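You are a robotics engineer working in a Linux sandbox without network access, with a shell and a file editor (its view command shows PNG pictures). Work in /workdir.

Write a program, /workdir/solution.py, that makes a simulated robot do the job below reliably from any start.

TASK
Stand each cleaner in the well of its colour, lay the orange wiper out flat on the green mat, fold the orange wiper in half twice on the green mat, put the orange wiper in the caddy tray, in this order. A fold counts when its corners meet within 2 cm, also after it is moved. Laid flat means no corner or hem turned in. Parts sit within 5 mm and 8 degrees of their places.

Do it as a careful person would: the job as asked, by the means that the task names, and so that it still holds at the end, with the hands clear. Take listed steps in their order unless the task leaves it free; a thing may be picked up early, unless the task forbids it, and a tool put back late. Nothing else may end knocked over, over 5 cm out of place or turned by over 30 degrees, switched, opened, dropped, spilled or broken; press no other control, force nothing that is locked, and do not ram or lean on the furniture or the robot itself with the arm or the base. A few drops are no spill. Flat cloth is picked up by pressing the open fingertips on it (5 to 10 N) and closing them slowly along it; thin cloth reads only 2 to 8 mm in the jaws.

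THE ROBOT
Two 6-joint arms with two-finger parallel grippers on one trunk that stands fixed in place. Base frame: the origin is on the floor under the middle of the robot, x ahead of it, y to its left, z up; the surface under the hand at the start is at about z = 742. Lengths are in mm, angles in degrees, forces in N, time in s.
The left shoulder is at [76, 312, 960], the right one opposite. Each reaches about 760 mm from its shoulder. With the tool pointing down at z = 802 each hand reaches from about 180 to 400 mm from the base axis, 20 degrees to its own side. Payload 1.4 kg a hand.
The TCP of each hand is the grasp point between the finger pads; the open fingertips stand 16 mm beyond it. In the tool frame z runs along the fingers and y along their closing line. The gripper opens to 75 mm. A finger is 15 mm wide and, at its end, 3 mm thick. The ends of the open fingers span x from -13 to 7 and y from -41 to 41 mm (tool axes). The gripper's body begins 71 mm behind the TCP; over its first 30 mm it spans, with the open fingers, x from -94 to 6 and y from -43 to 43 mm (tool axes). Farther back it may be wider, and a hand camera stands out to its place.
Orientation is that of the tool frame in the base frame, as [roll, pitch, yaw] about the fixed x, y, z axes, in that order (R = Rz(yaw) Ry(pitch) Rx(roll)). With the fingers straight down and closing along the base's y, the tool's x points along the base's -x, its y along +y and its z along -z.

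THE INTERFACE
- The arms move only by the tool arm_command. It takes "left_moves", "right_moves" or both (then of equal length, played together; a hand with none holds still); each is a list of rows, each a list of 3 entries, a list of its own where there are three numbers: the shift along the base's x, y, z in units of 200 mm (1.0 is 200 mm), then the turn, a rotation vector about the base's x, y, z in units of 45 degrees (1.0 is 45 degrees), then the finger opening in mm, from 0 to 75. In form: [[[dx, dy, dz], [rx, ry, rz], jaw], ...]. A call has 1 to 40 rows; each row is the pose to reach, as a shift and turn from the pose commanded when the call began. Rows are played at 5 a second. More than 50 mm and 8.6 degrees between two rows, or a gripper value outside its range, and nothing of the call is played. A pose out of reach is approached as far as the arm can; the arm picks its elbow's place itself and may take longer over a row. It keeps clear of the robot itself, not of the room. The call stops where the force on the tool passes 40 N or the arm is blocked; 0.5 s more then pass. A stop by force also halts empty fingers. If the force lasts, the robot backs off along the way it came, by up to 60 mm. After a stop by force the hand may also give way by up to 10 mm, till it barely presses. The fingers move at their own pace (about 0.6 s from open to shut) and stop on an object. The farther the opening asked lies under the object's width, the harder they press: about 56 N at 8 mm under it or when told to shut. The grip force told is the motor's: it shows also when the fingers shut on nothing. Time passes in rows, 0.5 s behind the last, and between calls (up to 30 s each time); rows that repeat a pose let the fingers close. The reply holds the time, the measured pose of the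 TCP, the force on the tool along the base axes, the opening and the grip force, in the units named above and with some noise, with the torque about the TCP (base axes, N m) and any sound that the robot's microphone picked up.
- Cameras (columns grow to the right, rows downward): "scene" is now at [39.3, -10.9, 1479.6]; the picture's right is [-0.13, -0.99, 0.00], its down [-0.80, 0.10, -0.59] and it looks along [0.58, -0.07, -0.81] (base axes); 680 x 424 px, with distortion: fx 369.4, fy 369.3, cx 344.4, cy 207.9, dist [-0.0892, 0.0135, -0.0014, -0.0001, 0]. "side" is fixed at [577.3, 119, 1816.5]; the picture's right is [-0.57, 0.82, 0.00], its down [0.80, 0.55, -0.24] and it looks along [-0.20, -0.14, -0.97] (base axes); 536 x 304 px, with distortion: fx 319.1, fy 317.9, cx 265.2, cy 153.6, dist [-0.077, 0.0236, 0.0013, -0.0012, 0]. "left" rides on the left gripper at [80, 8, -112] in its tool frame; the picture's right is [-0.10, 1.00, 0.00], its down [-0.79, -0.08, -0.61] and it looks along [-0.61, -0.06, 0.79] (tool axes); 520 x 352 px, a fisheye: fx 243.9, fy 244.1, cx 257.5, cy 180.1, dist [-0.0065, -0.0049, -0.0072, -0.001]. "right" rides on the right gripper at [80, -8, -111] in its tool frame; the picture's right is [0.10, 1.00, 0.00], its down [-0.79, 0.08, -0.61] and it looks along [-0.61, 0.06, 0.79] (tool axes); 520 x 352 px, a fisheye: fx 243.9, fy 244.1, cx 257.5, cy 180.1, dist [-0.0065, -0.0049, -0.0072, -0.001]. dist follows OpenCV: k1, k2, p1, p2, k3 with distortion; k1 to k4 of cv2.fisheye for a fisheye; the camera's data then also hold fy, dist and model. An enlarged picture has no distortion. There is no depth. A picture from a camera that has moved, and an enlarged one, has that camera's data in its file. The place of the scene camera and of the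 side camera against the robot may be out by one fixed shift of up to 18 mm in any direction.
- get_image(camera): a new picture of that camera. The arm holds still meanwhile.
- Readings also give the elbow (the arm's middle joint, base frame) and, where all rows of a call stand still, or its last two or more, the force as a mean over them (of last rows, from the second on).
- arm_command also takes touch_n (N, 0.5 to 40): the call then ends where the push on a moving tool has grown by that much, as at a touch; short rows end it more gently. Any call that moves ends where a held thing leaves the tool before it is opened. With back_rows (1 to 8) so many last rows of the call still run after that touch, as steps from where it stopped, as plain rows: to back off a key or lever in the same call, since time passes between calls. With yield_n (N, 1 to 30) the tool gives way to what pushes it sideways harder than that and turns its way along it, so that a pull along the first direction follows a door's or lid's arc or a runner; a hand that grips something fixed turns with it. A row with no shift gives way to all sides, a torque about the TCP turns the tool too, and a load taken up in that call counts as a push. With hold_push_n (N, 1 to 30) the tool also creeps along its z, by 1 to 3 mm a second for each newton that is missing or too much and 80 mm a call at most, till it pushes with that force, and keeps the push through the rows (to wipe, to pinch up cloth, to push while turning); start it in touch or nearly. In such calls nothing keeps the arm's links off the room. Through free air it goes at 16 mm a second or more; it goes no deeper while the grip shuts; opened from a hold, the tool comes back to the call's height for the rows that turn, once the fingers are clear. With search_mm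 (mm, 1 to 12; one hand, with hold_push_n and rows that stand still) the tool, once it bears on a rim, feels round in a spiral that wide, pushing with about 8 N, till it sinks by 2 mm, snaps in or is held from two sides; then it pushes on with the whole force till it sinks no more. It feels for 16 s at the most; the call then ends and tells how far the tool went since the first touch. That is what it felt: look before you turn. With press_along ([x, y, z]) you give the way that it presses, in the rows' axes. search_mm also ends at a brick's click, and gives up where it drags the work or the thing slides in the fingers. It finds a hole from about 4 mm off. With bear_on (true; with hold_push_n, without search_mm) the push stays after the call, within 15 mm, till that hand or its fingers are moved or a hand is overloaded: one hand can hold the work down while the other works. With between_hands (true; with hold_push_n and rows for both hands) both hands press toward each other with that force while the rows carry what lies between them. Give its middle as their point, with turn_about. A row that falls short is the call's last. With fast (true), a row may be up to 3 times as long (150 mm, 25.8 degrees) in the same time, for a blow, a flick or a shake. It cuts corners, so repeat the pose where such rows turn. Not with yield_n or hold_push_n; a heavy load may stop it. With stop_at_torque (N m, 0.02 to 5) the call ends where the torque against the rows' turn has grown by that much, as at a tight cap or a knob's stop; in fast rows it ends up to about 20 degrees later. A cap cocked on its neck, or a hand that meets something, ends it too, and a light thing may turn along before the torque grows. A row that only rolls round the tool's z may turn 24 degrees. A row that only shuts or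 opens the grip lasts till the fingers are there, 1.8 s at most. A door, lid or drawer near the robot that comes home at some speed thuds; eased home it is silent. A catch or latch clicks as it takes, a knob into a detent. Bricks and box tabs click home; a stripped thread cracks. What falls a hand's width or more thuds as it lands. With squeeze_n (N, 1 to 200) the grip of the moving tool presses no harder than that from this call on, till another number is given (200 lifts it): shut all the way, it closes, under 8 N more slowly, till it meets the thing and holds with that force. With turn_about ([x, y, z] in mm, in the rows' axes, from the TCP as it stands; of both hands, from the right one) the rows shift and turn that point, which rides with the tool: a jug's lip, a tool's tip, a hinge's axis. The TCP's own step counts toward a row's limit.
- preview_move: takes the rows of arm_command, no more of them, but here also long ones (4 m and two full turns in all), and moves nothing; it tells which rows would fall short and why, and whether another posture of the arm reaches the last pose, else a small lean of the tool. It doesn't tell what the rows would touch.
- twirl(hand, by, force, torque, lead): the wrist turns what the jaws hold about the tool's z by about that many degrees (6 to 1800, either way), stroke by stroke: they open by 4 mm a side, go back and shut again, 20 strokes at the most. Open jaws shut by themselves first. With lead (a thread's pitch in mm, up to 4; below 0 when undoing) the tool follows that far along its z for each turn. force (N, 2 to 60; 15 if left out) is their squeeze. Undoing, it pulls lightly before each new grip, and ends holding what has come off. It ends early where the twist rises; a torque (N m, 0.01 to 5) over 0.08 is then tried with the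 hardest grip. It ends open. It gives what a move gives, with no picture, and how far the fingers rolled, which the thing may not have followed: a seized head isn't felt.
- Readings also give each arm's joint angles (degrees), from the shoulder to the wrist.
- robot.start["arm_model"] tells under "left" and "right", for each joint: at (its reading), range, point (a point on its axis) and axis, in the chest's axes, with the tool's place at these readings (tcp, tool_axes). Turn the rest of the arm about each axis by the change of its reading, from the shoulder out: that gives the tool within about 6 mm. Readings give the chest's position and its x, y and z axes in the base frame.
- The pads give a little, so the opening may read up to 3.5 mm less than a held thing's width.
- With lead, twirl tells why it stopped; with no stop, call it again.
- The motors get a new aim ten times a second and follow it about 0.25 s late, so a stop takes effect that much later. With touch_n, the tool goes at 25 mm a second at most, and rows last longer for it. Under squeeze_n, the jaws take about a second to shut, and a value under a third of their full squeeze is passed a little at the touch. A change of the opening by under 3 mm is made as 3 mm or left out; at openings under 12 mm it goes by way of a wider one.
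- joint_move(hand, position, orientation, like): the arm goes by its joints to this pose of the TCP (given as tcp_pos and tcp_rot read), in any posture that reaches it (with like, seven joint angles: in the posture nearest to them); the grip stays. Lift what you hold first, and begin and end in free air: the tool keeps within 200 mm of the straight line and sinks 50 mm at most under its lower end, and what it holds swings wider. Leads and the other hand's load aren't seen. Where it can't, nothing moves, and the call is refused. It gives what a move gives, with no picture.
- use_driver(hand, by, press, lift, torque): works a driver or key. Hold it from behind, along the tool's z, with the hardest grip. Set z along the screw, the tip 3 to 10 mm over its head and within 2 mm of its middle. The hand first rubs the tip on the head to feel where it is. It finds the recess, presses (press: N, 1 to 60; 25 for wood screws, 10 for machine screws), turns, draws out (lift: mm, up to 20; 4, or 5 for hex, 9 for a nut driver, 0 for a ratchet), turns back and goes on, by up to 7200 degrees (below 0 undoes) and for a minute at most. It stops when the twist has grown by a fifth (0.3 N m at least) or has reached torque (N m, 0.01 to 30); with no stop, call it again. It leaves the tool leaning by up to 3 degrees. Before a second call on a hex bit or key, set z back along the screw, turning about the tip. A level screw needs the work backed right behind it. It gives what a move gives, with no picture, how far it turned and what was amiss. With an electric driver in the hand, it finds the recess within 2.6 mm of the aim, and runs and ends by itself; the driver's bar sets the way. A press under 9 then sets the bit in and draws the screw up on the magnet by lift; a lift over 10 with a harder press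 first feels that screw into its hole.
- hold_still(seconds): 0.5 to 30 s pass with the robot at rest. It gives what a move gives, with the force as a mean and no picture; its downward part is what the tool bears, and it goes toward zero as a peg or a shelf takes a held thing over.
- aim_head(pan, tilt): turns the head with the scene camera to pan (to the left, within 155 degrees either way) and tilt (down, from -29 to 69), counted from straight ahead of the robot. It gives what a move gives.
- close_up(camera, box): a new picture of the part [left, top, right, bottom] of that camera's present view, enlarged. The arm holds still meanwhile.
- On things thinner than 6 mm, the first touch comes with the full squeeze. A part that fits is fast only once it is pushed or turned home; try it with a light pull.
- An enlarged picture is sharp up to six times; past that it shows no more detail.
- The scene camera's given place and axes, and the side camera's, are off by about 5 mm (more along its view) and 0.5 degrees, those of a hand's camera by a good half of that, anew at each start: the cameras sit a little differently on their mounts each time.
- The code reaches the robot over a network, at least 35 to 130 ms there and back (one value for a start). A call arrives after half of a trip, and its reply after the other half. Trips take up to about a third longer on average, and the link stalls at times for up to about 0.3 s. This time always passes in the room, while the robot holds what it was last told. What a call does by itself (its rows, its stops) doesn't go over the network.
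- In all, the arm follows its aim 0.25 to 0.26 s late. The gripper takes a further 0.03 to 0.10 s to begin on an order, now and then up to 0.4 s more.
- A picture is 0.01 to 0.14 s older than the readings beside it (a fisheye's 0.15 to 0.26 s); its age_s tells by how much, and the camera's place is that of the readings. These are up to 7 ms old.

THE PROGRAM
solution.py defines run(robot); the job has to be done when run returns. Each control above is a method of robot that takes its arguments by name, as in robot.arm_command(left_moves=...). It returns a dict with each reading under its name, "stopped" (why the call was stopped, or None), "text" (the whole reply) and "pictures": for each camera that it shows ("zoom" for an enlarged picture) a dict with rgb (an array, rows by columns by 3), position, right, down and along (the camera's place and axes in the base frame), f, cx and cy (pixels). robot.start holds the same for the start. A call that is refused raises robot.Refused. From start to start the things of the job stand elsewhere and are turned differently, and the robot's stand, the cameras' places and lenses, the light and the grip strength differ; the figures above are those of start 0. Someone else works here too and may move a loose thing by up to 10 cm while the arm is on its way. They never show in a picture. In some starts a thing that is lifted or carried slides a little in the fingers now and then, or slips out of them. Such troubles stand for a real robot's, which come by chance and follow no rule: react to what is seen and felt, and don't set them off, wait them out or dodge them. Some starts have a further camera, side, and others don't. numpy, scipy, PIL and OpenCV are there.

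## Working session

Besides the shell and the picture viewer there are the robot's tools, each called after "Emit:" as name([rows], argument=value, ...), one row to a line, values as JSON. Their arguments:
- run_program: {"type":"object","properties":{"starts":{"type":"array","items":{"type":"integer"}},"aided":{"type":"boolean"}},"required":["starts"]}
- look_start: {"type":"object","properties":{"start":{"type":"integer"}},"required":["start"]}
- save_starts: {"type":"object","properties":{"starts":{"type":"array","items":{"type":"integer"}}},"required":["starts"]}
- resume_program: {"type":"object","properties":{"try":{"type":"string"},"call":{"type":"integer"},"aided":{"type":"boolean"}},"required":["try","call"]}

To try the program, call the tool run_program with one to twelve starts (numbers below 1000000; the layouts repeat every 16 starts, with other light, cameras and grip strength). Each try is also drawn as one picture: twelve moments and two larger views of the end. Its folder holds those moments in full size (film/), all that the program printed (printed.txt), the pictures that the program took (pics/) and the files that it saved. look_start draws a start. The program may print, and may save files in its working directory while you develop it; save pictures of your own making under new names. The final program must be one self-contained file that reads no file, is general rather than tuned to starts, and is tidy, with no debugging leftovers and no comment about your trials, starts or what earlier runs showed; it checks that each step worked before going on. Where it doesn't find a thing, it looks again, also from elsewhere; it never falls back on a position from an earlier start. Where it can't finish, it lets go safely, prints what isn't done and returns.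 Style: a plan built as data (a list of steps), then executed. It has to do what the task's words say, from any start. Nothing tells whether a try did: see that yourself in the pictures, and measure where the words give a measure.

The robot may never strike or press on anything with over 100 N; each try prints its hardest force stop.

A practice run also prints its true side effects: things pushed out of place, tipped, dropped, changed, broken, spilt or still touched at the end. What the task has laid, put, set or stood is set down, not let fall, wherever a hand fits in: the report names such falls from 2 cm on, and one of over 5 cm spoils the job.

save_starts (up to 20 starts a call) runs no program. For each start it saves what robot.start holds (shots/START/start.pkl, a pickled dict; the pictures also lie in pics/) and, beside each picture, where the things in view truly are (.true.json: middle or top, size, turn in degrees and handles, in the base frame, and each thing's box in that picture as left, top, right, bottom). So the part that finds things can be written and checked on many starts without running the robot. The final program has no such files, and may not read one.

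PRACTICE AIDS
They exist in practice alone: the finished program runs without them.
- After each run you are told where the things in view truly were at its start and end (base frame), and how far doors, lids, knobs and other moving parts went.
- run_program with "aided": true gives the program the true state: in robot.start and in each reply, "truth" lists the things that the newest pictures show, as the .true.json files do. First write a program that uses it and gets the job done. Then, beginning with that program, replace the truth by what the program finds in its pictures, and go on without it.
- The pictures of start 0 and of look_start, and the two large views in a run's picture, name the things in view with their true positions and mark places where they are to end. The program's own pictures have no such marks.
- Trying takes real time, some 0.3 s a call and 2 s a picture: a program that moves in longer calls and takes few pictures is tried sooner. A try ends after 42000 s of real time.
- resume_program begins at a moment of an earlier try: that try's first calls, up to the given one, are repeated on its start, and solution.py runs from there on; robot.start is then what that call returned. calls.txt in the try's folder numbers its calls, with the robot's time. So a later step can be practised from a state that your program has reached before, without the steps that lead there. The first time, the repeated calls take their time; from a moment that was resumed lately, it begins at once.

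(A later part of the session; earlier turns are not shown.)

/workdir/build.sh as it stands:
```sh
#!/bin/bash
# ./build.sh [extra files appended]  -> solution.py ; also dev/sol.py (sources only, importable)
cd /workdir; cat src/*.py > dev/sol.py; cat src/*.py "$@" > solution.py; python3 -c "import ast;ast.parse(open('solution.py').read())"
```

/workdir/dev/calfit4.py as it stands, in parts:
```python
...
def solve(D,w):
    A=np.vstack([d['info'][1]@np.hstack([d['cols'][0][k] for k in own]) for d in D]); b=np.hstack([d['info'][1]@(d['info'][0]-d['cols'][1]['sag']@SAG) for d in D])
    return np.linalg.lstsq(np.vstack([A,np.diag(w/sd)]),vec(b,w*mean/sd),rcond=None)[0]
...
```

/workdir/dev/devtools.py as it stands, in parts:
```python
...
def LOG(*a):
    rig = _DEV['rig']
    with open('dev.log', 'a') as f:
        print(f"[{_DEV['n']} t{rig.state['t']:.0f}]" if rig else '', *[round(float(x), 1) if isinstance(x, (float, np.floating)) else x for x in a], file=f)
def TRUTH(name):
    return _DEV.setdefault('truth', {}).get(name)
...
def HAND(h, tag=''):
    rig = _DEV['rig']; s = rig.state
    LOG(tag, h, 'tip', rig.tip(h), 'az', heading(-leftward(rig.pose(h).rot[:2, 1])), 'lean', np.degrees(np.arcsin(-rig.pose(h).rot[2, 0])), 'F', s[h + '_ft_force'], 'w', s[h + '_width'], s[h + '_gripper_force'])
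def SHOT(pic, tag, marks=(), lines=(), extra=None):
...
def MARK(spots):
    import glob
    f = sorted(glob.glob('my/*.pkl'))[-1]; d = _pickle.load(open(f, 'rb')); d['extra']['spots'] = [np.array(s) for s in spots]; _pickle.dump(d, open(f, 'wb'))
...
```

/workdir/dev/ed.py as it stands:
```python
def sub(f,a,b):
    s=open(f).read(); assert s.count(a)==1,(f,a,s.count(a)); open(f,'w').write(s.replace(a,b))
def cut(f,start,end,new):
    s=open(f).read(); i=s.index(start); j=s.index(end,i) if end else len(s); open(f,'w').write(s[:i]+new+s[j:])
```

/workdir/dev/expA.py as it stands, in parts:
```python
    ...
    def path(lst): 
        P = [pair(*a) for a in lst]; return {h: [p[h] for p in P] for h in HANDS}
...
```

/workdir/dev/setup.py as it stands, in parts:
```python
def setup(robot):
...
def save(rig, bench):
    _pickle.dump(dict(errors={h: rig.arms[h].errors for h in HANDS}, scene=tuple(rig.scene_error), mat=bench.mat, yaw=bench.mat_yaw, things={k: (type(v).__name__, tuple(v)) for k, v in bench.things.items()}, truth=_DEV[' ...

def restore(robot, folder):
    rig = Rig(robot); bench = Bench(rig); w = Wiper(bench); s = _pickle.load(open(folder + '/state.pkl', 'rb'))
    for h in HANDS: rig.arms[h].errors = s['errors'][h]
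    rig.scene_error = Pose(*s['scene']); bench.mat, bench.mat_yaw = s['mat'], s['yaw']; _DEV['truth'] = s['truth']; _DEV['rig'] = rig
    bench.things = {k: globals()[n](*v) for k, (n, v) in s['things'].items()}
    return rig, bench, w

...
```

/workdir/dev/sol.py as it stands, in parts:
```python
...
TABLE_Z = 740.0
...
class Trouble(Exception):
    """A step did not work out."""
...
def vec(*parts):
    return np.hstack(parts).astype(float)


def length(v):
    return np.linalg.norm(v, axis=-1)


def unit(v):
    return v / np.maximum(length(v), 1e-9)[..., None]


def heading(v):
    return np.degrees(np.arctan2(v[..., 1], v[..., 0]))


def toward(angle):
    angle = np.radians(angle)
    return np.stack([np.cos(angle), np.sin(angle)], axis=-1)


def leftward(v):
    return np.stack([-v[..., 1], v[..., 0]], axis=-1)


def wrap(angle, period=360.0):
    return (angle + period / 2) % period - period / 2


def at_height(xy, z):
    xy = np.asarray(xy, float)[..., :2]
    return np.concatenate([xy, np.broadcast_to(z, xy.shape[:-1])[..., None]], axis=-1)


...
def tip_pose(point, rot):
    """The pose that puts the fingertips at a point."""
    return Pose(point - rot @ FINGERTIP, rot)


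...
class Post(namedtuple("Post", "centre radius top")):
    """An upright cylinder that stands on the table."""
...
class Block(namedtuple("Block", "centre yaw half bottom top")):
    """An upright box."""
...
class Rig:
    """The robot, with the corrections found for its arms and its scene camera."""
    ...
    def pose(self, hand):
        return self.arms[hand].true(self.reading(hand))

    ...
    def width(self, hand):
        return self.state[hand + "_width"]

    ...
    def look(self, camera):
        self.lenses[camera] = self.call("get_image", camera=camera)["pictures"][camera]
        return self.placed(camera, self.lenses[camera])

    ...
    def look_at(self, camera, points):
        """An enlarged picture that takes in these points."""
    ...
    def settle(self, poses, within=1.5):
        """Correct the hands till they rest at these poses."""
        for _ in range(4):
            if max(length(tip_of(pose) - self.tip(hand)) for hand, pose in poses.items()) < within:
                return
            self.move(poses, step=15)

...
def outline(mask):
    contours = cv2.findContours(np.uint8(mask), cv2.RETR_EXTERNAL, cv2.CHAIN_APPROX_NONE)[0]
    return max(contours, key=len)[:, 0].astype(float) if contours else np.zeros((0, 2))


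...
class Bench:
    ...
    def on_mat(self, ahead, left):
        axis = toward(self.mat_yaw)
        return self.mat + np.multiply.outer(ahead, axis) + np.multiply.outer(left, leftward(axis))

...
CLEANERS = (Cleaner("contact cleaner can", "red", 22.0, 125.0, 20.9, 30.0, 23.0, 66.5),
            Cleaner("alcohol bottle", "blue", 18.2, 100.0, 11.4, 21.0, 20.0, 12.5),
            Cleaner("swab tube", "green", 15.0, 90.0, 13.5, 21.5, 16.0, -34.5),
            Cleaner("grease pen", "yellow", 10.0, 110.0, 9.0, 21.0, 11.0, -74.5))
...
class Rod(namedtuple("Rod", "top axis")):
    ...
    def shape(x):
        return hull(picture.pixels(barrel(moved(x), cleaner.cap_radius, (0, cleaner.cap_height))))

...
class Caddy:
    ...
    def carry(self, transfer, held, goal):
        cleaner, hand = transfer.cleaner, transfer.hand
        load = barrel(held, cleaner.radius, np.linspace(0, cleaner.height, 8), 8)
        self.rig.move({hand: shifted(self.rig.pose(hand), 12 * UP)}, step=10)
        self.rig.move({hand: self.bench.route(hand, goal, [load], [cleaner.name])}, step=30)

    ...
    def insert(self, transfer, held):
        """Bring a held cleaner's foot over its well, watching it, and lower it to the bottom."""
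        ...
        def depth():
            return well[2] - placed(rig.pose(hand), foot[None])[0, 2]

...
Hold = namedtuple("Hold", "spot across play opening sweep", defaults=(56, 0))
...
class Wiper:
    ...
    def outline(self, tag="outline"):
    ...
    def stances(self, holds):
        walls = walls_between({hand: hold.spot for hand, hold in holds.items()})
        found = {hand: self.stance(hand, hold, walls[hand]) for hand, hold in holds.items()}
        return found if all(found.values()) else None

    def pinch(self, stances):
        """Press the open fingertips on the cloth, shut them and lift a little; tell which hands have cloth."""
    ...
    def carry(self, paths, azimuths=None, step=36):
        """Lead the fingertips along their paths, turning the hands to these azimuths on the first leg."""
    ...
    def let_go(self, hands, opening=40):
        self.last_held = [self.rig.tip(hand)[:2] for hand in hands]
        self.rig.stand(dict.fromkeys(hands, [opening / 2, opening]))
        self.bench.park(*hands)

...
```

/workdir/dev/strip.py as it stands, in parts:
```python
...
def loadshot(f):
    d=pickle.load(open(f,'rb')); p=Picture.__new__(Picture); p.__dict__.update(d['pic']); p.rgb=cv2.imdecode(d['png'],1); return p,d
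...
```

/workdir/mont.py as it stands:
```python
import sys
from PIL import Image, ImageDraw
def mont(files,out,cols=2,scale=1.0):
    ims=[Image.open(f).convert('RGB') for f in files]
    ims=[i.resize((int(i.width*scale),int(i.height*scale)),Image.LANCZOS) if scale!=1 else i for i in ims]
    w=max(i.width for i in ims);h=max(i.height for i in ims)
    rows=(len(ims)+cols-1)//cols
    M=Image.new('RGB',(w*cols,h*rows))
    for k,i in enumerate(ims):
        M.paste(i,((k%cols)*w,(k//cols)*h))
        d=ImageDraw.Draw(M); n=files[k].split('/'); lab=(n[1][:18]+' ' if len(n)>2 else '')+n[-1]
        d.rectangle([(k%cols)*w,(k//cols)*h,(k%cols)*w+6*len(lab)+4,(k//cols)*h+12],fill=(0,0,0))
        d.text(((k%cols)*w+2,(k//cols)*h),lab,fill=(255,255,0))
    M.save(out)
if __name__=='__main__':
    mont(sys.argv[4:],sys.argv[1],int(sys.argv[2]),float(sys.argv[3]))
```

View /workdir/v/m.png

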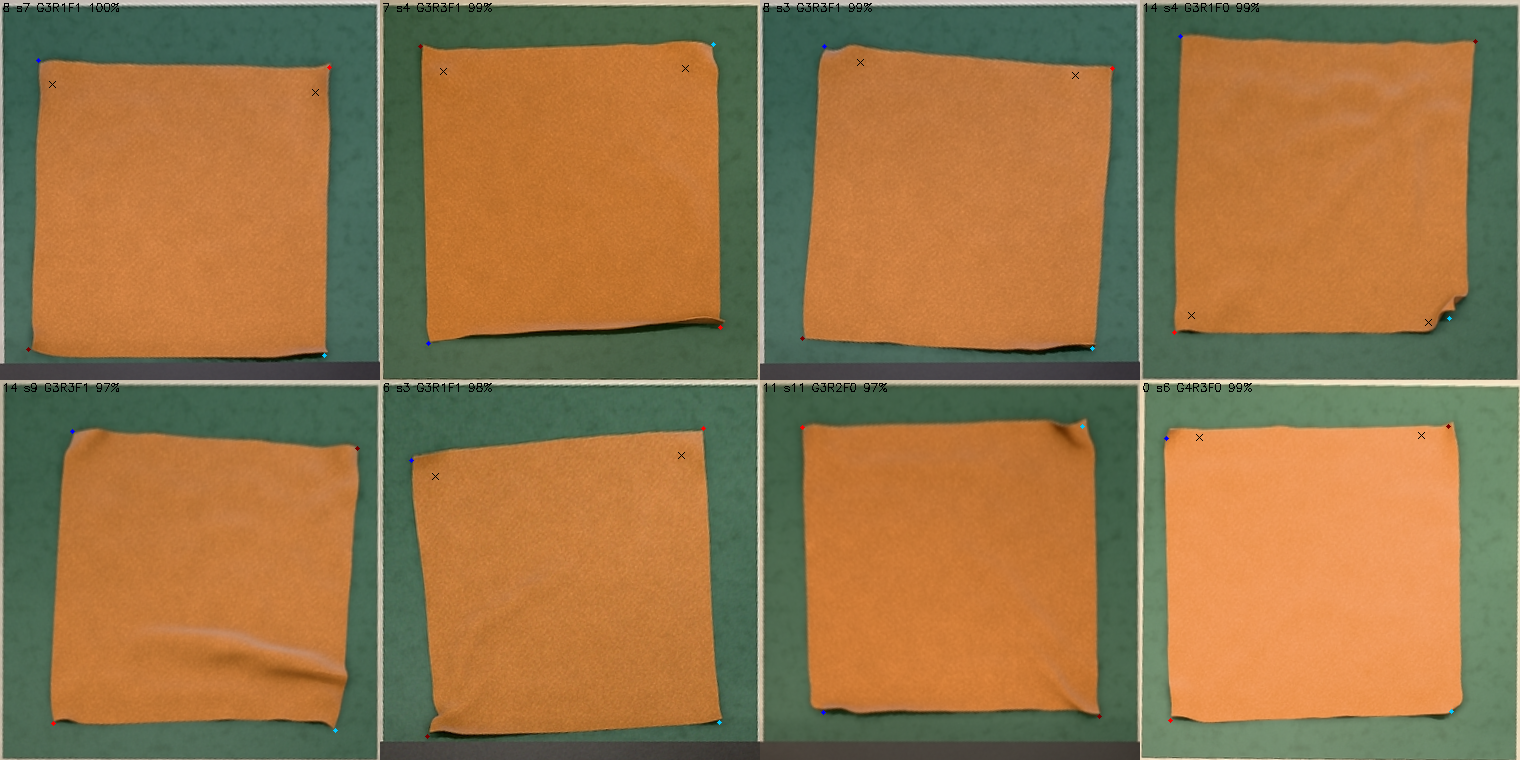

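```bash
cd /workdir && cat > dev/expJ.py <<'EOF'

def TC(bench): return np.array(TRUTH('orange wiper')['own_corners']) + vec(bench.mat - TRUTH('green mat')['top'][:2], 0)
def DIST(tag, bench):
    c = TC(bench); LOG(tag, 'C', c.round().astype(int).tolist(), 'd', [int(length(c[i] - c[j])) for i, j in ((0, 1), (1, 2), (2, 3), (3, 0), (0, 2), (1, 3))], 'top', TRUTH('orange wiper')['top_z'])

def quad(shape):
    """corners anticlockwise: near right, far right, far left, near left"""
    yaw = wrap(cv2.minAreaRect(np.float32(shape.points))[2], 90)
    normals = toward(yaw + vec(180, 270, 0, 90)); out = shape.points @ normals.T
    side = np.argmax(out - out.max(axis=0), axis=1); lines = []
    for k in range(4):
        p = shape.points[side == k]; t = p @ leftward(normals[k]); p = p[abs(t - (t.max() + t.min()) / 2) < 0.42 * np.ptp(t)]
        vx, vy, x, y = cv2.fitLine(np.float32(p), cv2.DIST_L1, 0, .01, .01).ravel(); n = vec(-vy, vx); lines.append((n, n @ vec(x, y)))
    return np.array([np.linalg.solve([lines[k][0], lines[(k + 1) % 4][0]], [lines[k][1], lines[(k + 1) % 4][1]]) for k in range(4)])

def fold(w, holds, ends, peak, low, watch=True):
    rig, bench = w.rig, w.bench
    st = w.stances(holds); MARK([h.spot for h in holds.values()])
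    if not st: raise Trouble('no stance')
    held = w.pinch(st); LOG('held', held, [rig.width(h) for h in holds])
    if len(held) < len(holds): raise Trouble('miss')
    def pt(h, s, z): return at_height(holds[h].spot + s * (ends[h] - holds[h].spot), w.floor[h] + z)
    for k, part in enumerate(([(0.2, .5 * peak), (0.42, peak), (0.55, peak)], [(0.85, .3 * peak + low), (1, low)])):
        w.carry({h: [pt(h, *p) for p in part] for h in holds}, step=22)
        if k: rig.settle({h: tip_pose(pt(h, 1, low), rig.pose(h).rot) for h in holds}, 2)
        if watch:
            SHOT(rig.look_at('scene', at_height(bench.on_mat(vec(-200, 200), vec(-260, 260)), 760)), 'mid'); SHOT(rig.look(list(holds)[-1]), 'mid'); DIST('mid', bench)
    for h in holds: HAND(h, f'end {ends[h]}')
    w.let_go(list(holds), 36)

def run2(robot):
    rig, bench, w = restore(robot, FOLDER)
    for name, (ahead, left, half, top) in bench.NEIGHBOURS.items(): bench.things[name] = Block(bench.on_mat(ahead, left), 0, half, TABLE_Z, top)
    for c in CLEANERS: bench.things['seat ' + c.name] = Post(bench.on_mat(64, 327 + c.seat), c.radius, 744 + c.height)
    if STAGE <= 1:
        q = quad(w.outline('flat')); LOG('quad', q.round().tolist()); DIST('flat', bench)
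        holds, ends = {}, {}
        for h, far, near, ofar, onear in (('left', 2, 3, 1, 0), ('right', 1, 0, 2, 3)):
            u, v = unit(q[ofar] - q[far]), unit(q[near] - q[far])
            holds[h] = Hold(q[far] + 11 * u + 24 * v, heading(v), 12, 46, 1)
            ends[h] = q[near] + 11 * unit(q[onear] - q[near]) - 19 * v
        fold(w, holds, ends, 110, 14)
    if STAGE <= 2:
        q = quad(w.outline('half')); LOG('quad', q.round().tolist()); DIST('half', bench)
        u, v = unit(q[1] - q[0]), unit(q[3] - q[0])
        fold(w, {'right': Hold(q[0] + OFF * u + 24 * v, heading(v), 12, 46, 1)}, {'right': q[3] + OFF * unit(q[2] - q[3]) - 19 * v}, 110, 18)
    q = quad(w.outline('quarter')); LOG('quad', q.round().tolist()); DIST('quarter', bench)
EOF
cat > dev/cfg.py <<'EOF'
FOLDER='/workdir/runs/013_start8'; STAGE=1; OFF=55
EOF
./build.sh dev/devtools.py dev/setup.py dev/expJ.py dev/cfg.py; sed -n 134,140p runs/013_start8/calls.txt | cut -c1-120
```

```text
134 275.0 s arm_command
135 281.0 s arm_command
136 284.6 s arm_command
137 284.8 s close_up
138 288.5 s arm_command
139 289.5 s arm_command
140 291.7 s arm_command
```

Emit:
resume_program(try="013_start8", call=137, aided=true)

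```text
start 8: the program ran to its end; ended at 285 s after 0 calls; force stops 0; side effects: none; picture: runs/018_start8/film.png
truly, at the start (base frame, mm): contact cleaner can middle [688.0, 130.0, 802.0], turned 134.0 degrees; alcohol bottle middle [607.0, 212.0, 790.0], turned -26.0 degrees; swab tube middle [502.0, 162.0, 785.0], turned -116.0 degrees; grease pen middle [617.0, 310.0, 795.0], turned -88.0 degrees; orange wiper middle [334.0, -63.0, 764.0], its own corners [[382.0, 26.0, 750.0], [389.0, -71.0, 743.0], [308.0, -124.0, 743.0], [319.0, 15.0, 789.0]], 21% lying open; green mat top [360.0, -95.0, 742.0], turned 90.0 degrees; caddy tray top [294.0, 230.0, 744.0], turned 90.0 degrees; cleaning caddy middle [325.0, 230.0, 759.0], turned -90.0 degrees; black plug middle [422.0, 407.0, 746.0], turned -90.0 degrees; black lead middle [294.0, 431.0, 743.0]; black plug middle [422.0, 455.0, 746.0], turned -90.0 degrees; blue plug middle [422.0, 509.0, 746.0], turned -90.0 degrees; blue lead middle [294.0, 533.0, 743.0]; blue plug middle [422.0, 557.0, 746.0], turned -90.0 degrees; brown plug middle [422.0, 611.0, 746.0], turned -90.0 degrees; brown lead middle [294.0, 635.0, 743.0]
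truly, at the end (base frame, mm): contact cleaner can middle [688.0, 130.0, 802.0], turned 134.0 degrees; alcohol bottle middle [607.0, 212.0, 790.0], turned -26.0 degrees; swab tube middle [502.0, 162.0, 785.0], turned -116.0 degrees; grease pen middle [617.0, 310.0, 795.0], turned -88.0 degrees; orange wiper middle [340.0, -85.0, 744.0], its own corners [[483.0, -234.0, 752.0], [490.0, 57.0, 743.0], [201.0, 67.0, 746.0], [195.0, -229.0, 756.0]], 100% lying open; green mat top [360.0, -95.0, 742.0], turned 90.0 degrees; caddy tray top [294.0, 230.0, 744.0], turned 90.0 degrees; blue work t-shirt middle [374.0, -616.0, 786.0], its own corners (two of the hem, then the upper outer ends) [[472.0, -659.0, 742.0], [440.0, -640.0, 741.0], [471.0, -576.0, 770.0], [470.0, -590.0, 744.0]], the middle of its top edge [315.0, -595.0, 819.0], 12% lying open; blue lead middle [294.0, 533.0, 743.0]; black lead middle [294.0, 431.0, 743.0]; blue plug middle [422.0, 509.0, 746.0], turned -90.0 degrees; black plug middle [422.0, 455.0, 746.0], turned -90.0 degrees; blue plug middle [422.0, 557.0, 746.0], turned -90.0 degrees; black plug middle [422.0, 407.0, 746.0], turned -90.0 degrees; brown lead middle [294.0, 635.0, 743.0]; brown plug middle [422.0, 611.0, 746.0], turned -90.0 degrees
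CRASH
```

```bash
cd /workdir; cat runs/018_start8/dev.log; ls runs/013_start8
```

```text
 CRASH Traceback (most recent call last):
  File "solution.py", line 1342, in run
    try: run2(robot)
         ~~~~^^^^^^^
  File "solution.py", line 1379, in run2
    rig, bench, w = restore(robot, FOLDER)
                    ~~~~~~~^^^^^^^^^^^^^^^
  File "solution.py", line 1335, in restore
    rig = Rig(robot); bench = Bench(rig); w = Wiper(bench); s = _pickle.load(open(folder + '/state.pkl', 'rb'))
  File "solution.py", line 331, in __init__
    self.mounts = {hand: self.mount(hand, Picture(self.lenses[hand])) for hand in HANDS}
                                                  ~~~~~~~~~~~^^^^^^
KeyError: 'left'

calib_left.pkl
calib_right.pkl
calls.txt
dev.log
film
film.png
my
pics
printed.txt
solution.py
state.pkl
trials.pkl
```

```bash
cd /workdir && python - <<'EOF'
import sys; sys.path.insert(0,'dev')
from ed import *
sub('dev/setup.py','''def restore(robot, folder):
    rig = Rig(robot);''','''def restore(robot, folder):
    for cam in ('scene', 'left', 'right'):
        r = robot.get_image(camera=cam); robot.start.setdefault('pictures', {})[cam] = r['pictures'][cam]
        robot.start.update({k: v for k, v in r.items() if k != 'pictures'})
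    rig = Rig(robot);''')
EOF
./build.sh dev/devtools.py dev/setup.py dev/expJ.py dev/cfg.py; cat dev/fake.py; cat /tmp/dry/t.py
```

```text
"""kinematic dry run of solution.py with a fake robot (no vision)"""
import sys,pickle,numpy as np,os
from scipy.spatial.transform import Rotation as Rt
class Fake:
    class Refused(Exception): pass
    def __init__(s,start): 
        s.start=pickle.load(open(f'/workdir/shots/{start}/start.pkl','rb')); s.s={k:v for k,v in s.start.items() if k!='pictures'}; s.check=None
    def arm_command(s,**k):
        for h in ('left','right'):
            rows=k.get(h+'_moves')
            if not rows: continue
            p0=np.array(s.s[h+'_tcp_pos']); R0=Rt.from_euler('xyz',s.s[h+'_tcp_rot'],degrees=True); p,R=p0,R0
            for d,r,j in rows:
                pn=p0+200*np.array(d); Rn=Rt.from_rotvec(45*np.array(r),degrees=True)*R0
                if np.linalg.norm(pn-p)>50 or np.degrees((Rn*R.inv()).magnitude())>8.6: raise s.Refused('step')
                p,R=pn,Rn
                if s.check: s.check(h,p,R.as_matrix(),j)
            s.s[h+'_tcp_pos']=list(p); s.s[h+'_tcp_rot']=list(R.as_euler('xyz',degrees=True)); s.s[h+'_width']=max(j,2)
        s.s['t']+=.5+len(rows or k.get('left_moves'))/5
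        return dict(s.s,stopped=None,text='')
    def __getattr__(s,n): return lambda **k: dict(s.s,stopped=None,text='',pictures=dict(s.start['pictures'],zoom=s.start['pictures']['scene']))
import sys,time; sys.path[:0]=['/workdir','/workdir/dev']
import solution as S, numpy as np, os
from fake import Fake
from solution import *
from scipy.spatial.distance import cdist
if os.path.exists('dev.log'): os.remove('dev.log')
for st,mat in ((2,(410,-245)),(1,(360,-245)),(11,(360,-45))):
    r=Fake(st); rig=Rig(r); bench=Bench(rig); bench.mat=vec(mat); w=Wiper(bench); S._DEV['rig']=rig
    bench.things.update(caddy=Block(bench.on_mat(-35, 325), 0, (131, 100), 740, 778), pen=Post(bench.on_mat(65, 250), 10, 854), shirt=Post(bench.on_mat(14, -521), 125, 820))
    def check(h,p,R,j):
        P=rig.arms[h].true(Pose(p,R)); room=rig.arms[h].room(P); c=clearance(P,gripper_points(j),bench.obstacles())
        if room<2 or c<8: print('   ',h,tip_of(P).round(),'room',room.round(1),'clear',c.round(1))
    r.check=check
    S.setup=lambda robot:(rig,bench,w); S.MARK=lambda *a:0; S.TRUTH=lambda n:dict(lies_open=0,own_corners=[[400,0,743]]*4,top=[400,0,742]); S.SHOT=lambda *a,**k:0
    def poly(pts):
        pts=bench.mat+np.array(pts,float); return Outline(np.vstack([np.linspace(a,b,int(length(b-a)/2),endpoint=False) for a,b in zip(pts,np.roll(pts,-1,0))]))
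    X=lambda x:x-mat[0]
    shapes=[poly([(0,-100),(120,-80),(110,40),(-20,30)]),poly([(X(360),-350),(X(450),-105),(X(365),-20),(X(280),-105)]),
      poly([(-150,190),(-150,-160),(-20,-200),(110,40)]),poly([(-150,-150),(150,-150),(150,150),(-150,150)])]
    def ol(tag):
        print(tag,round(r.s['t']))
        tag=tag.split()[0]
        if tag=='s9': raise KeyError
        return shapes[min(int(tag[1:]),3)]
    w.outline=ol
    t=time.time(); bench.park(*HANDS)
    try: run2(r)
    except KeyError: pass
    print('cpu',time.time()-t)
```

Emit:
resume_program(try="013_start8", call=137, aided=true)

```text
start 8: the program ran to its end; ended at 296 s after 9 calls; force stops 0; side effects: wiper is still touched; picture: runs/019_start8/film.png
truly, at the start (base frame, mm): contact cleaner can middle [688.0, 130.0, 802.0], turned 134.0 degrees; alcohol bottle middle [607.0, 212.0, 790.0], turned -26.0 degrees; swab tube middle [502.0, 162.0, 785.0], turned -116.0 degrees; grease pen middle [617.0, 310.0, 795.0], turned -88.0 degrees; orange wiper middle [334.0, -63.0, 764.0], its own corners [[382.0, 26.0, 750.0], [389.0, -71.0, 743.0], [308.0, -124.0, 743.0], [319.0, 15.0, 789.0]], 21% lying open; green mat top [360.0, -95.0, 742.0], turned 90.0 degrees; caddy tray top [294.0, 230.0, 744.0], turned 90.0 degrees; cleaning caddy middle [325.0, 230.0, 759.0], turned -90.0 degrees; black plug middle [422.0, 407.0, 746.0], turned -90.0 degrees; black lead middle [294.0, 431.0, 743.0]; black plug middle [422.0, 455.0, 746.0], turned -90.0 degrees; blue plug middle [422.0, 509.0, 746.0], turned -90.0 degrees; blue lead middle [294.0, 533.0, 743.0]; blue plug middle [422.0, 557.0, 746.0], turned -90.0 degrees; brown plug middle [422.0, 611.0, 746.0], turned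 -90.0 degrees; brown lead middle [294.0, 635.0, 743.0]
truly, at the end (base frame, mm): contact cleaner can middle [688.0, 130.0, 802.0], turned 134.0 degrees; alcohol bottle middle [607.0, 212.0, 790.0], turned -26.0 degrees; swab tube middle [502.0, 162.0, 785.0], turned -116.0 degrees; grease pen middle [617.0, 310.0, 795.0], turned -88.0 degrees; orange wiper middle [339.0, -85.0, 745.0], its own corners [[453.0, -232.0, 766.0], [487.0, 57.0, 743.0], [201.0, 67.0, 746.0], [195.0, -229.0, 755.0]], 98% lying open; green mat top [360.0, -95.0, 742.0], turned 90.0 degrees; caddy tray top [294.0, 230.0, 744.0], turned 90.0 degrees; cleaning caddy middle [325.0, 230.0, 759.0], turned -90.0 degrees; black plug middle [422.0, 407.0, 746.0], turned -90.0 degrees; blue work t-shirt middle [374.0, -616.0, 786.0], its own corners (two of the hem, then the upper outer ends) [[472.0, -659.0, 742.0], [440.0, -640.0, 741.0], [471.0, -576.0, 770.0], [470.0, -590.0, 744.0]], the middle of its top edge [315.0, -595.0, 819.0], 12% lying open; black plug middle [422.0, 455.0, 746.0], turned -90.0 degrees; black lead middle [294.0, 431.0, 743.0]
```

```bash
cd /workdir; cat runs/019_start8/dev.log | cut -c1-200; ls runs/019_start8/film
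```

```text
[1 t285] flat corners [[478, -224, 752], [485, 67, 743], [196, 77, 746], [190, -219, 756]] top 756.0 open 1.0 area 0.93
[1 t285] quad [[188.0, -218.0], [476.0, -223.0], [482.0, 64.0], [190.0, 74.0]]
[1 t285] flat C [[478, -224, 752], [485, 67, 743], [196, 77, 746], [190, -219, 756]] d [291, 289, 296, 288, 412, 411] top 756.0
[4 t292] down [481.1  53.9 744. ] left tip [480.5  53.5 744.6] az -90.2 lean 5.2 F [-4.3, 1.9, 5.9] w 44.8 0.5
[4 t292] down [ 474.9 -213.6  744. ] right tip [ 473.9 -213.9  745.9] az 85.2 lean -0.3 F [0.3, 0.2, 7.6] w 45.2 0.1
[5 t295] shut left tip [467.   51.  742.5] az -90.7 lean 5.6 F [1.4, -1.4, 6.2] w 0.0 43.3
[5 t295] shut right tip [ 456.5 -213.5  746. ] az 85.5 lean -0.5 F [3.3, 1.8, 9.0] w 3.0 7.2
[6 t296] up left tip [458.8  54.3 764.2] az -90.6 lean 5.0 F [0.7, -0.2, -1.7] w 0.0 43.3
[6 t296] up right tip [ 452.7 -213.3  770.1] az 85.5 lean -0.5 F [0.0, 1.7, -2.2] w 2.7 6.4
[6 t296] held ['right'] [0.0, 2.7]
[6 t296] TROUBLE miss
[6 t296] end left tip [458.8  54.3 764.2] az -90.6 lean 5.0 F [0.7, -0.2, -1.7] w 0.0 43.3
[6 t296] end right tip [ 452.7 -213.3  770.1] az 85.5 lean -0.5 F [0.0, 1.7, -2.2] w 2.7 6.4
00_285s.png
01_285s.png
02_285s.png
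03_285s.png
04_285s.png
05_285s.png
06_285s.png
07_285s.png
08_285s.png
09_296s.png
10_296s.png
11_296s.png
```

```bash
cd /workdir && grep -c MISS runs/013_start*/dev.log | tr '\n' ' '; python - <<'EOF'
import sys; sys.path.insert(0,'dev')
from ed import *
f='dev/expJ.py'
cut(f,'def fold(w','def run2','''def fold(w, edges, peak, low, watch=True):
    """edges: hand -> (point on the hem, inward, where that point goes)"""
    rig, bench = w.rig, w.bench; depth = {}
    for d in DEPTHS:
        todo = [h for h in edges if h not in depth]
        if not todo: break
        holds = {h: Hold(edges[h][0] + d * edges[h][1], heading(edges[h][1]), 12, max(46, d + 12), 1) for h in todo}
        st = w.stances(holds); MARK([h.spot for h in holds.values()])
        if not st: raise Trouble('no stance')
        held = w.pinch(st); LOG('held', d, held, [rig.width(h) for h in holds]); depth.update({h: (d, w.floor[h]) for h in held})
    if len(depth) < len(edges): raise Trouble('miss')
    def pt(h, s, z):
        a, v, b = edges[h]; d, floor = depth[h]; a, b = a + d * v, b - (d - 5) * v
        return at_height(a + s * (b - a), floor + z)
    for k, part in enumerate(([(0.2, .5 * peak), (0.42, peak), (0.55, peak)], [(0.85, .3 * peak + low), (1, low)])):
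        w.carry({h: [pt(h, *p) for p in part] for h in edges}, step=22)
        if k: rig.settle({h: tip_pose(pt(h, 1, low), rig.pose(h).rot) for h in edges}, 2)
        if watch:
            SHOT(rig.look_at('scene', at_height(bench.on_mat(vec(-200, 200), vec(-260, 260)), 760)), 'mid'); SHOT(rig.look(list(edges)[-1]), 'mid'); DIST('mid', bench)
    for h in edges: HAND(h, f'end {pt(h, 1, low)}')
    w.let_go(list(edges), 36)

''')
cut(f,'        holds, ends = {}, {}','    if STAGE <= 2','''        edges = {}
        for h, far, near, ofar, onear in (('left', 2, 3, 1, 0), ('right', 1, 0, 2, 3)):
            edges[h] = (q[far] + 11 * unit(q[ofar] - q[far]), unit(q[near] - q[far]), q[near] + 11 * unit(q[onear] - q[near]))
        fold(w, edges, 110, 14)
''')
sub(f,"fold(w, {'right': Hold(q[0] + OFF * u + 24 * v, heading(v), 12, 46, 1)}, {'right': q[3] + OFF * unit(q[2] - q[3]) - 19 * v}, 110, 18)","fold(w, {'right': (q[0] + OFF * u, v, q[3] + OFF * unit(q[2] - q[3]))}, 110, 18)")
EOF
echo "DEPTHS=(24,34,44)" >> dev/cfg.py; ./build.sh dev/devtools.py dev/setup.py dev/expJ.py dev/cfg.py
```

```text
runs/013_start0/dev.log:2 runs/013_start1/dev.log:0 runs/013_start11/dev.log:2 runs/013_start14/dev.log:0 runs/013_start2/dev.log:0 runs/013_start3/dev.log:0 runs/013_start4/dev.log:1 runs/013_start5/dev.log:1 runs/013_start6/dev.log:0 runs/013_start7/dev.log:1 runs/013_start8/dev.log:3 runs/013_start9/dev.log:7 
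```

Emit:
resume_program(try="013_start8", call=137, aided=true)

```text
start 8: the program ran to its end; ended at 329 s after 33 calls; force stops 0; side effects: none; picture: runs/020_start8/film.png
truly, at the start (base frame, mm): contact cleaner can middle [688.0, 130.0, 802.0], turned 134.0 degrees; alcohol bottle middle [607.0, 212.0, 790.0], turned -26.0 degrees; swab tube middle [502.0, 162.0, 785.0], turned -116.0 degrees; grease pen middle [617.0, 310.0, 795.0], turned -88.0 degrees; orange wiper middle [334.0, -63.0, 764.0], its own corners [[382.0, 26.0, 750.0], [389.0, -71.0, 743.0], [308.0, -124.0, 743.0], [319.0, 15.0, 789.0]], 21% lying open; green mat top [360.0, -95.0, 742.0], turned 90.0 degrees; caddy tray top [294.0, 230.0, 744.0], turned 90.0 degrees; cleaning caddy middle [325.0, 230.0, 759.0], turned -90.0 degrees; black plug middle [422.0, 407.0, 746.0], turned -90.0 degrees; black lead middle [294.0, 431.0, 743.0]; black plug middle [422.0, 455.0, 746.0], turned -90.0 degrees; blue plug middle [422.0, 509.0, 746.0], turned -90.0 degrees; blue lead middle [294.0, 533.0, 743.0]; blue plug middle [422.0, 557.0, 746.0], turned -90.0 degrees; brown plug middle [422.0, 611.0, 746.0], turned -90.0 degrees; brown lead middle [294.0, 635.0, 743.0]
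truly, at the end (base frame, mm): contact cleaner can middle [688.0, 130.0, 802.0], turned 134.0 degrees; alcohol bottle middle [607.0, 212.0, 790.0], turned -26.0 degrees; swab tube middle [502.0, 162.0, 785.0], turned -116.0 degrees; grease pen middle [617.0, 310.0, 795.0], turned -88.0 degrees; orange wiper middle [252.0, -23.0, 750.0], its own corners [[248.0, 60.0, 749.0], [222.0, 62.0, 749.0], [201.0, 68.0, 743.0], [172.0, -97.0, 743.0]], 28% lying open; green mat top [360.0, -95.0, 742.0], turned 90.0 degrees; caddy tray top [294.0, 230.0, 744.0], turned 90.0 degrees; blue work t-shirt middle [374.0, -616.0, 786.0], its own corners (two of the hem, then the upper outer ends) [[472.0, -659.0, 742.0], [440.0, -640.0, 741.0], [471.0, -576.0, 770.0], [470.0, -590.0, 744.0]], the middle of its top edge [315.0, -595.0, 819.0], 12% lying open; blue lead middle [294.0, 533.0, 743.0]; black lead middle [294.0, 431.0, 743.0]; blue plug middle [422.0, 509.0, 746.0], turned -90.0 degrees; black plug middle [422.0, 455.0, 746.0], turned -90.0 degrees; blue plug middle [422.0, 557.0, 746.0], turned -90.0 degrees; black plug middle [422.0, 407.0, 746.0], turned -90.0 degrees; brown lead middle [294.0, 635.0, 743.0]; brown plug middle [422.0, 611.0, 746.0], turned -90.0 degrees
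```

```bash
cd /workdir; R=$(ls -d runs/* | tail -1); cat $R/dev.log | cut -c1-170 | grep -v " up \| corners"; python mont.py v/m.png 4 0.62 $R/my/*.jpg
```

```text
[1 t285] quad [[188.0, -218.0], [476.0, -223.0], [482.0, 64.0], [190.0, 74.0]]
[1 t285] flat C [[478, -224, 752], [485, 67, 743], [196, 77, 746], [190, -219, 756]] d [291, 289, 296, 288, 412, 411] top 756.0
[4 t292] down [481.1  53.9 744. ] left tip [480.6  53.3 744.6] az -90.2 lean 4.8 F [-1.6, 0.6, 7.5] w 44.8 0.1
[4 t292] down [ 474.9 -213.6  744. ] right tip [ 474.2 -214.2  745.9] az 85.1 lean -0.4 F [2.9, 1.1, 8.2] w 44.8 0.1
[5 t295] shut left tip [464.5  51.3 742.6] az -90.2 lean 5.2 F [3.3, -3.0, 7.5] w 1.9 56.2
[5 t295] shut right tip [ 456.8 -213.2  745.9] az 85.4 lean -0.5 F [3.5, 1.7, 9.1] w 2.3 56.3
[6 t296] held 24 ['left', 'right'] [1.9, 2.3]
[9 t299] mid C [[314, -215, 852], [317, 69, 853], [197, 78, 745], [190, -219, 755]] d [284, 161, 297, 157, 333, 329] top 865.0
[13 t302] mid C [[201, -212, 755], [208, 72, 755], [196, 78, 743], [191, -219, 755]] d [284, 18, 297, 12, 290, 291] top 768.0
[13 t302] end [208.6  62.2 758.6] left tip [209.   62.  758.8] az -90.4 lean 2.3 F [-0.3, 0.5, 0.7] w 1.9 55.4
[13 t302] end [ 207.3 -207.6  759.9] right tip [ 206.8 -207.7  759.5] az 85.5 lean 1.5 F [-1.7, 0.3, 0.5] w 2.3 55.4
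[16 t309] quad [[187.0, -219.0], [317.0, -221.0], [318.0, 74.0], [191.0, 74.0]]
[16 t309] half C [[208, -213, 748], [216, 71, 749], [196, 78, 743], [187, -219, 753]] d [284, 22, 297, 22, 291, 291] top 762.0
[19 t315] down [ 242.5 -218.7  744. ] right tip [ 242.2 -218.3  749.4] az -0.2 lean -15.5 F [3.8, -0.3, 6.3] w 46.0 0.2
[20 t317] shut right tip [ 236.5 -200.2  749.3] az 0.3 lean -16.8 F [1.1, -3.6, 7.4] w 1.5 56.3
[21 t319] held 24 ['right'] [1.5]
[24 t321] mid C [[231, -47, 864], [217, 68, 748], [196, 78, 743], [160, -96, 741]] d [163, 23, 177, 150, 177, 173] top 870.0
[27 t324] mid C [[242, 69, 751], [217, 72, 749], [196, 78, 743], [170, -81, 743]] d [25, 22, 161, 166, 47, 160] top 787.0
[27 t324] end [245.8  54.9 767.4] right tip [244.6  53.4 767.8] az 0.1 lean -0.2 F [-2.4, -3.0, 1.3] w 1.5 55.7
[30 t329] quad [[187.0, -112.0], [316.0, -79.0], [320.0, 72.0], [191.0, 74.0]]
[30 t329] quarter C [[243, 70, 749], [217, 72, 749], [196, 78, 743], [167, -87, 743]] d [26, 22, 167, 174, 48, 166] top 779.0
```

View /workdir/v/m.png

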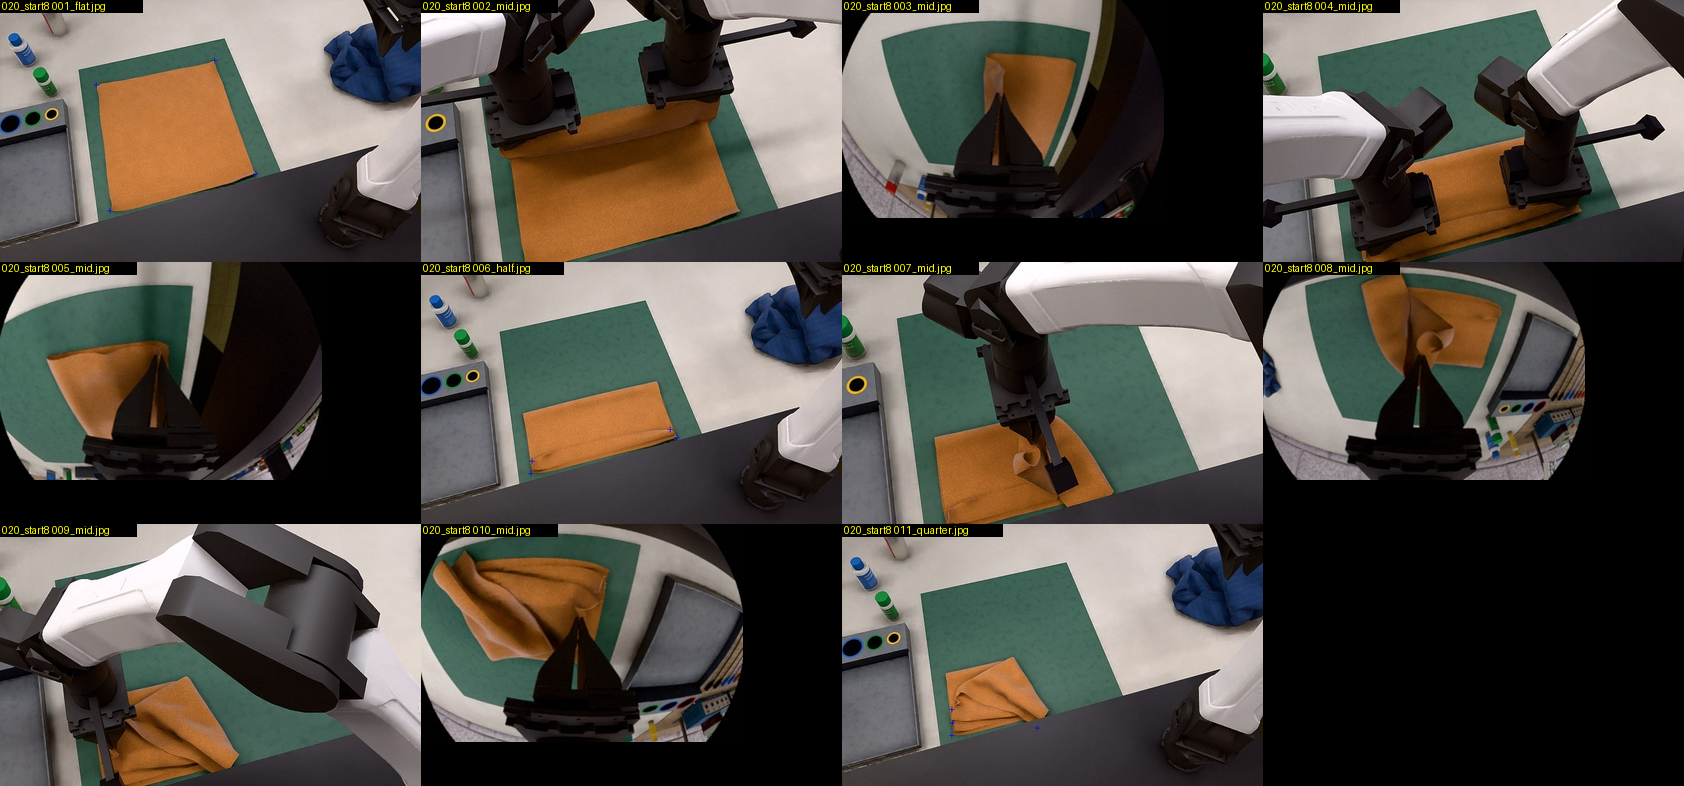

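```bash
cd /workdir && python - <<'EOF'
import sys,glob; sys.path.insert(0,'dev')
from strip import *
a,_=loadshot('runs/020_start8/my/006_half.pkl'); b,_=loadshot('runs/020_start8/my/004_mid.pkl'); c,_=loadshot('runs/020_start8/my/005_mid.pkl')
def crop(p,x0,y0,x1,y1,s,g=1): return np.uint8(255*(cv2.resize(p.rgb[y0:y1,x0:x1],None,fx=s,fy=s,interpolation=cv2.INTER_CUBIC)/255.)**g)
A=crop(a,150,180,450,360,2.4); B=crop(b,160,244,560,424,1.8,.6); C=crop(c,170,110,370,230,3.6,.6)
W=720
Image.fromarray(np.hstack([A,np.pad(B,((0,108),(0,0),(0,0)))])).save('v/m.png')
EOF
```

```text
Traceback (most recent call last):
  File "<stdin>", line 7, in <module>
ValueError: all the input array dimensions except for the concatenation axis must match exactly, but along dimension 0, the array at index 0 has size 432 and the array at index 1 has size 430
```

View /workdir/v/m.png

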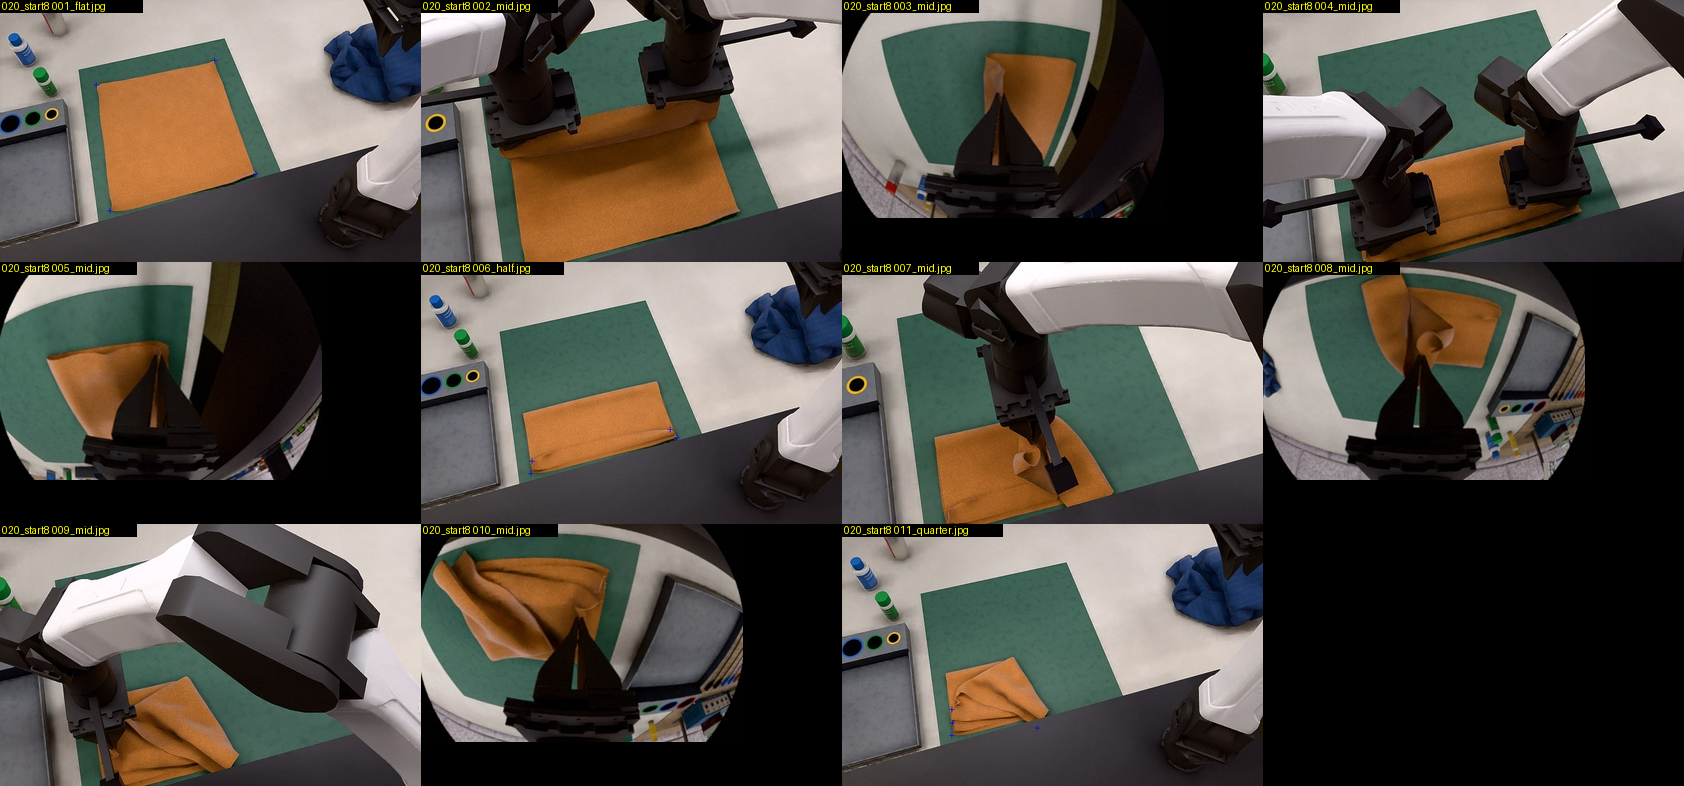

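```bash
cd /workdir && cat > dev/crop.py <<'EOF'
"""crop.py file:x0,y0,x1,y1[,gamma] ...  -> v/m.png, all scaled to height 360"""
import sys,glob; sys.path.insert(0,'/workdir/dev')
from strip import *
out=[]
for a in sys.argv[1:]:
    f,b=a.split(':'); b=[float(v) for v in b.split(',')]; x0,y0,x1,y1=map(int,b[:4]); g=b[4] if len(b)>4 else 1
    im=loadshot(glob.glob(f)[0])[0].rgb[y0:y1,x0:x1]
    out.append(np.uint8(255*(cv2.resize(im,(int(360*im.shape[1]/im.shape[0]),360),interpolation=cv2.INTER_CUBIC)/255.)**g))
Image.fromarray(np.hstack(out)).save('/workdir/v/m.png')
EOF
rm v/m.png; python dev/crop.py runs/020_start8/my/006*pkl:150,180,450,360 runs/020_start8/my/004*pkl:160,244,560,420,.6
```

```text
(no output)
```

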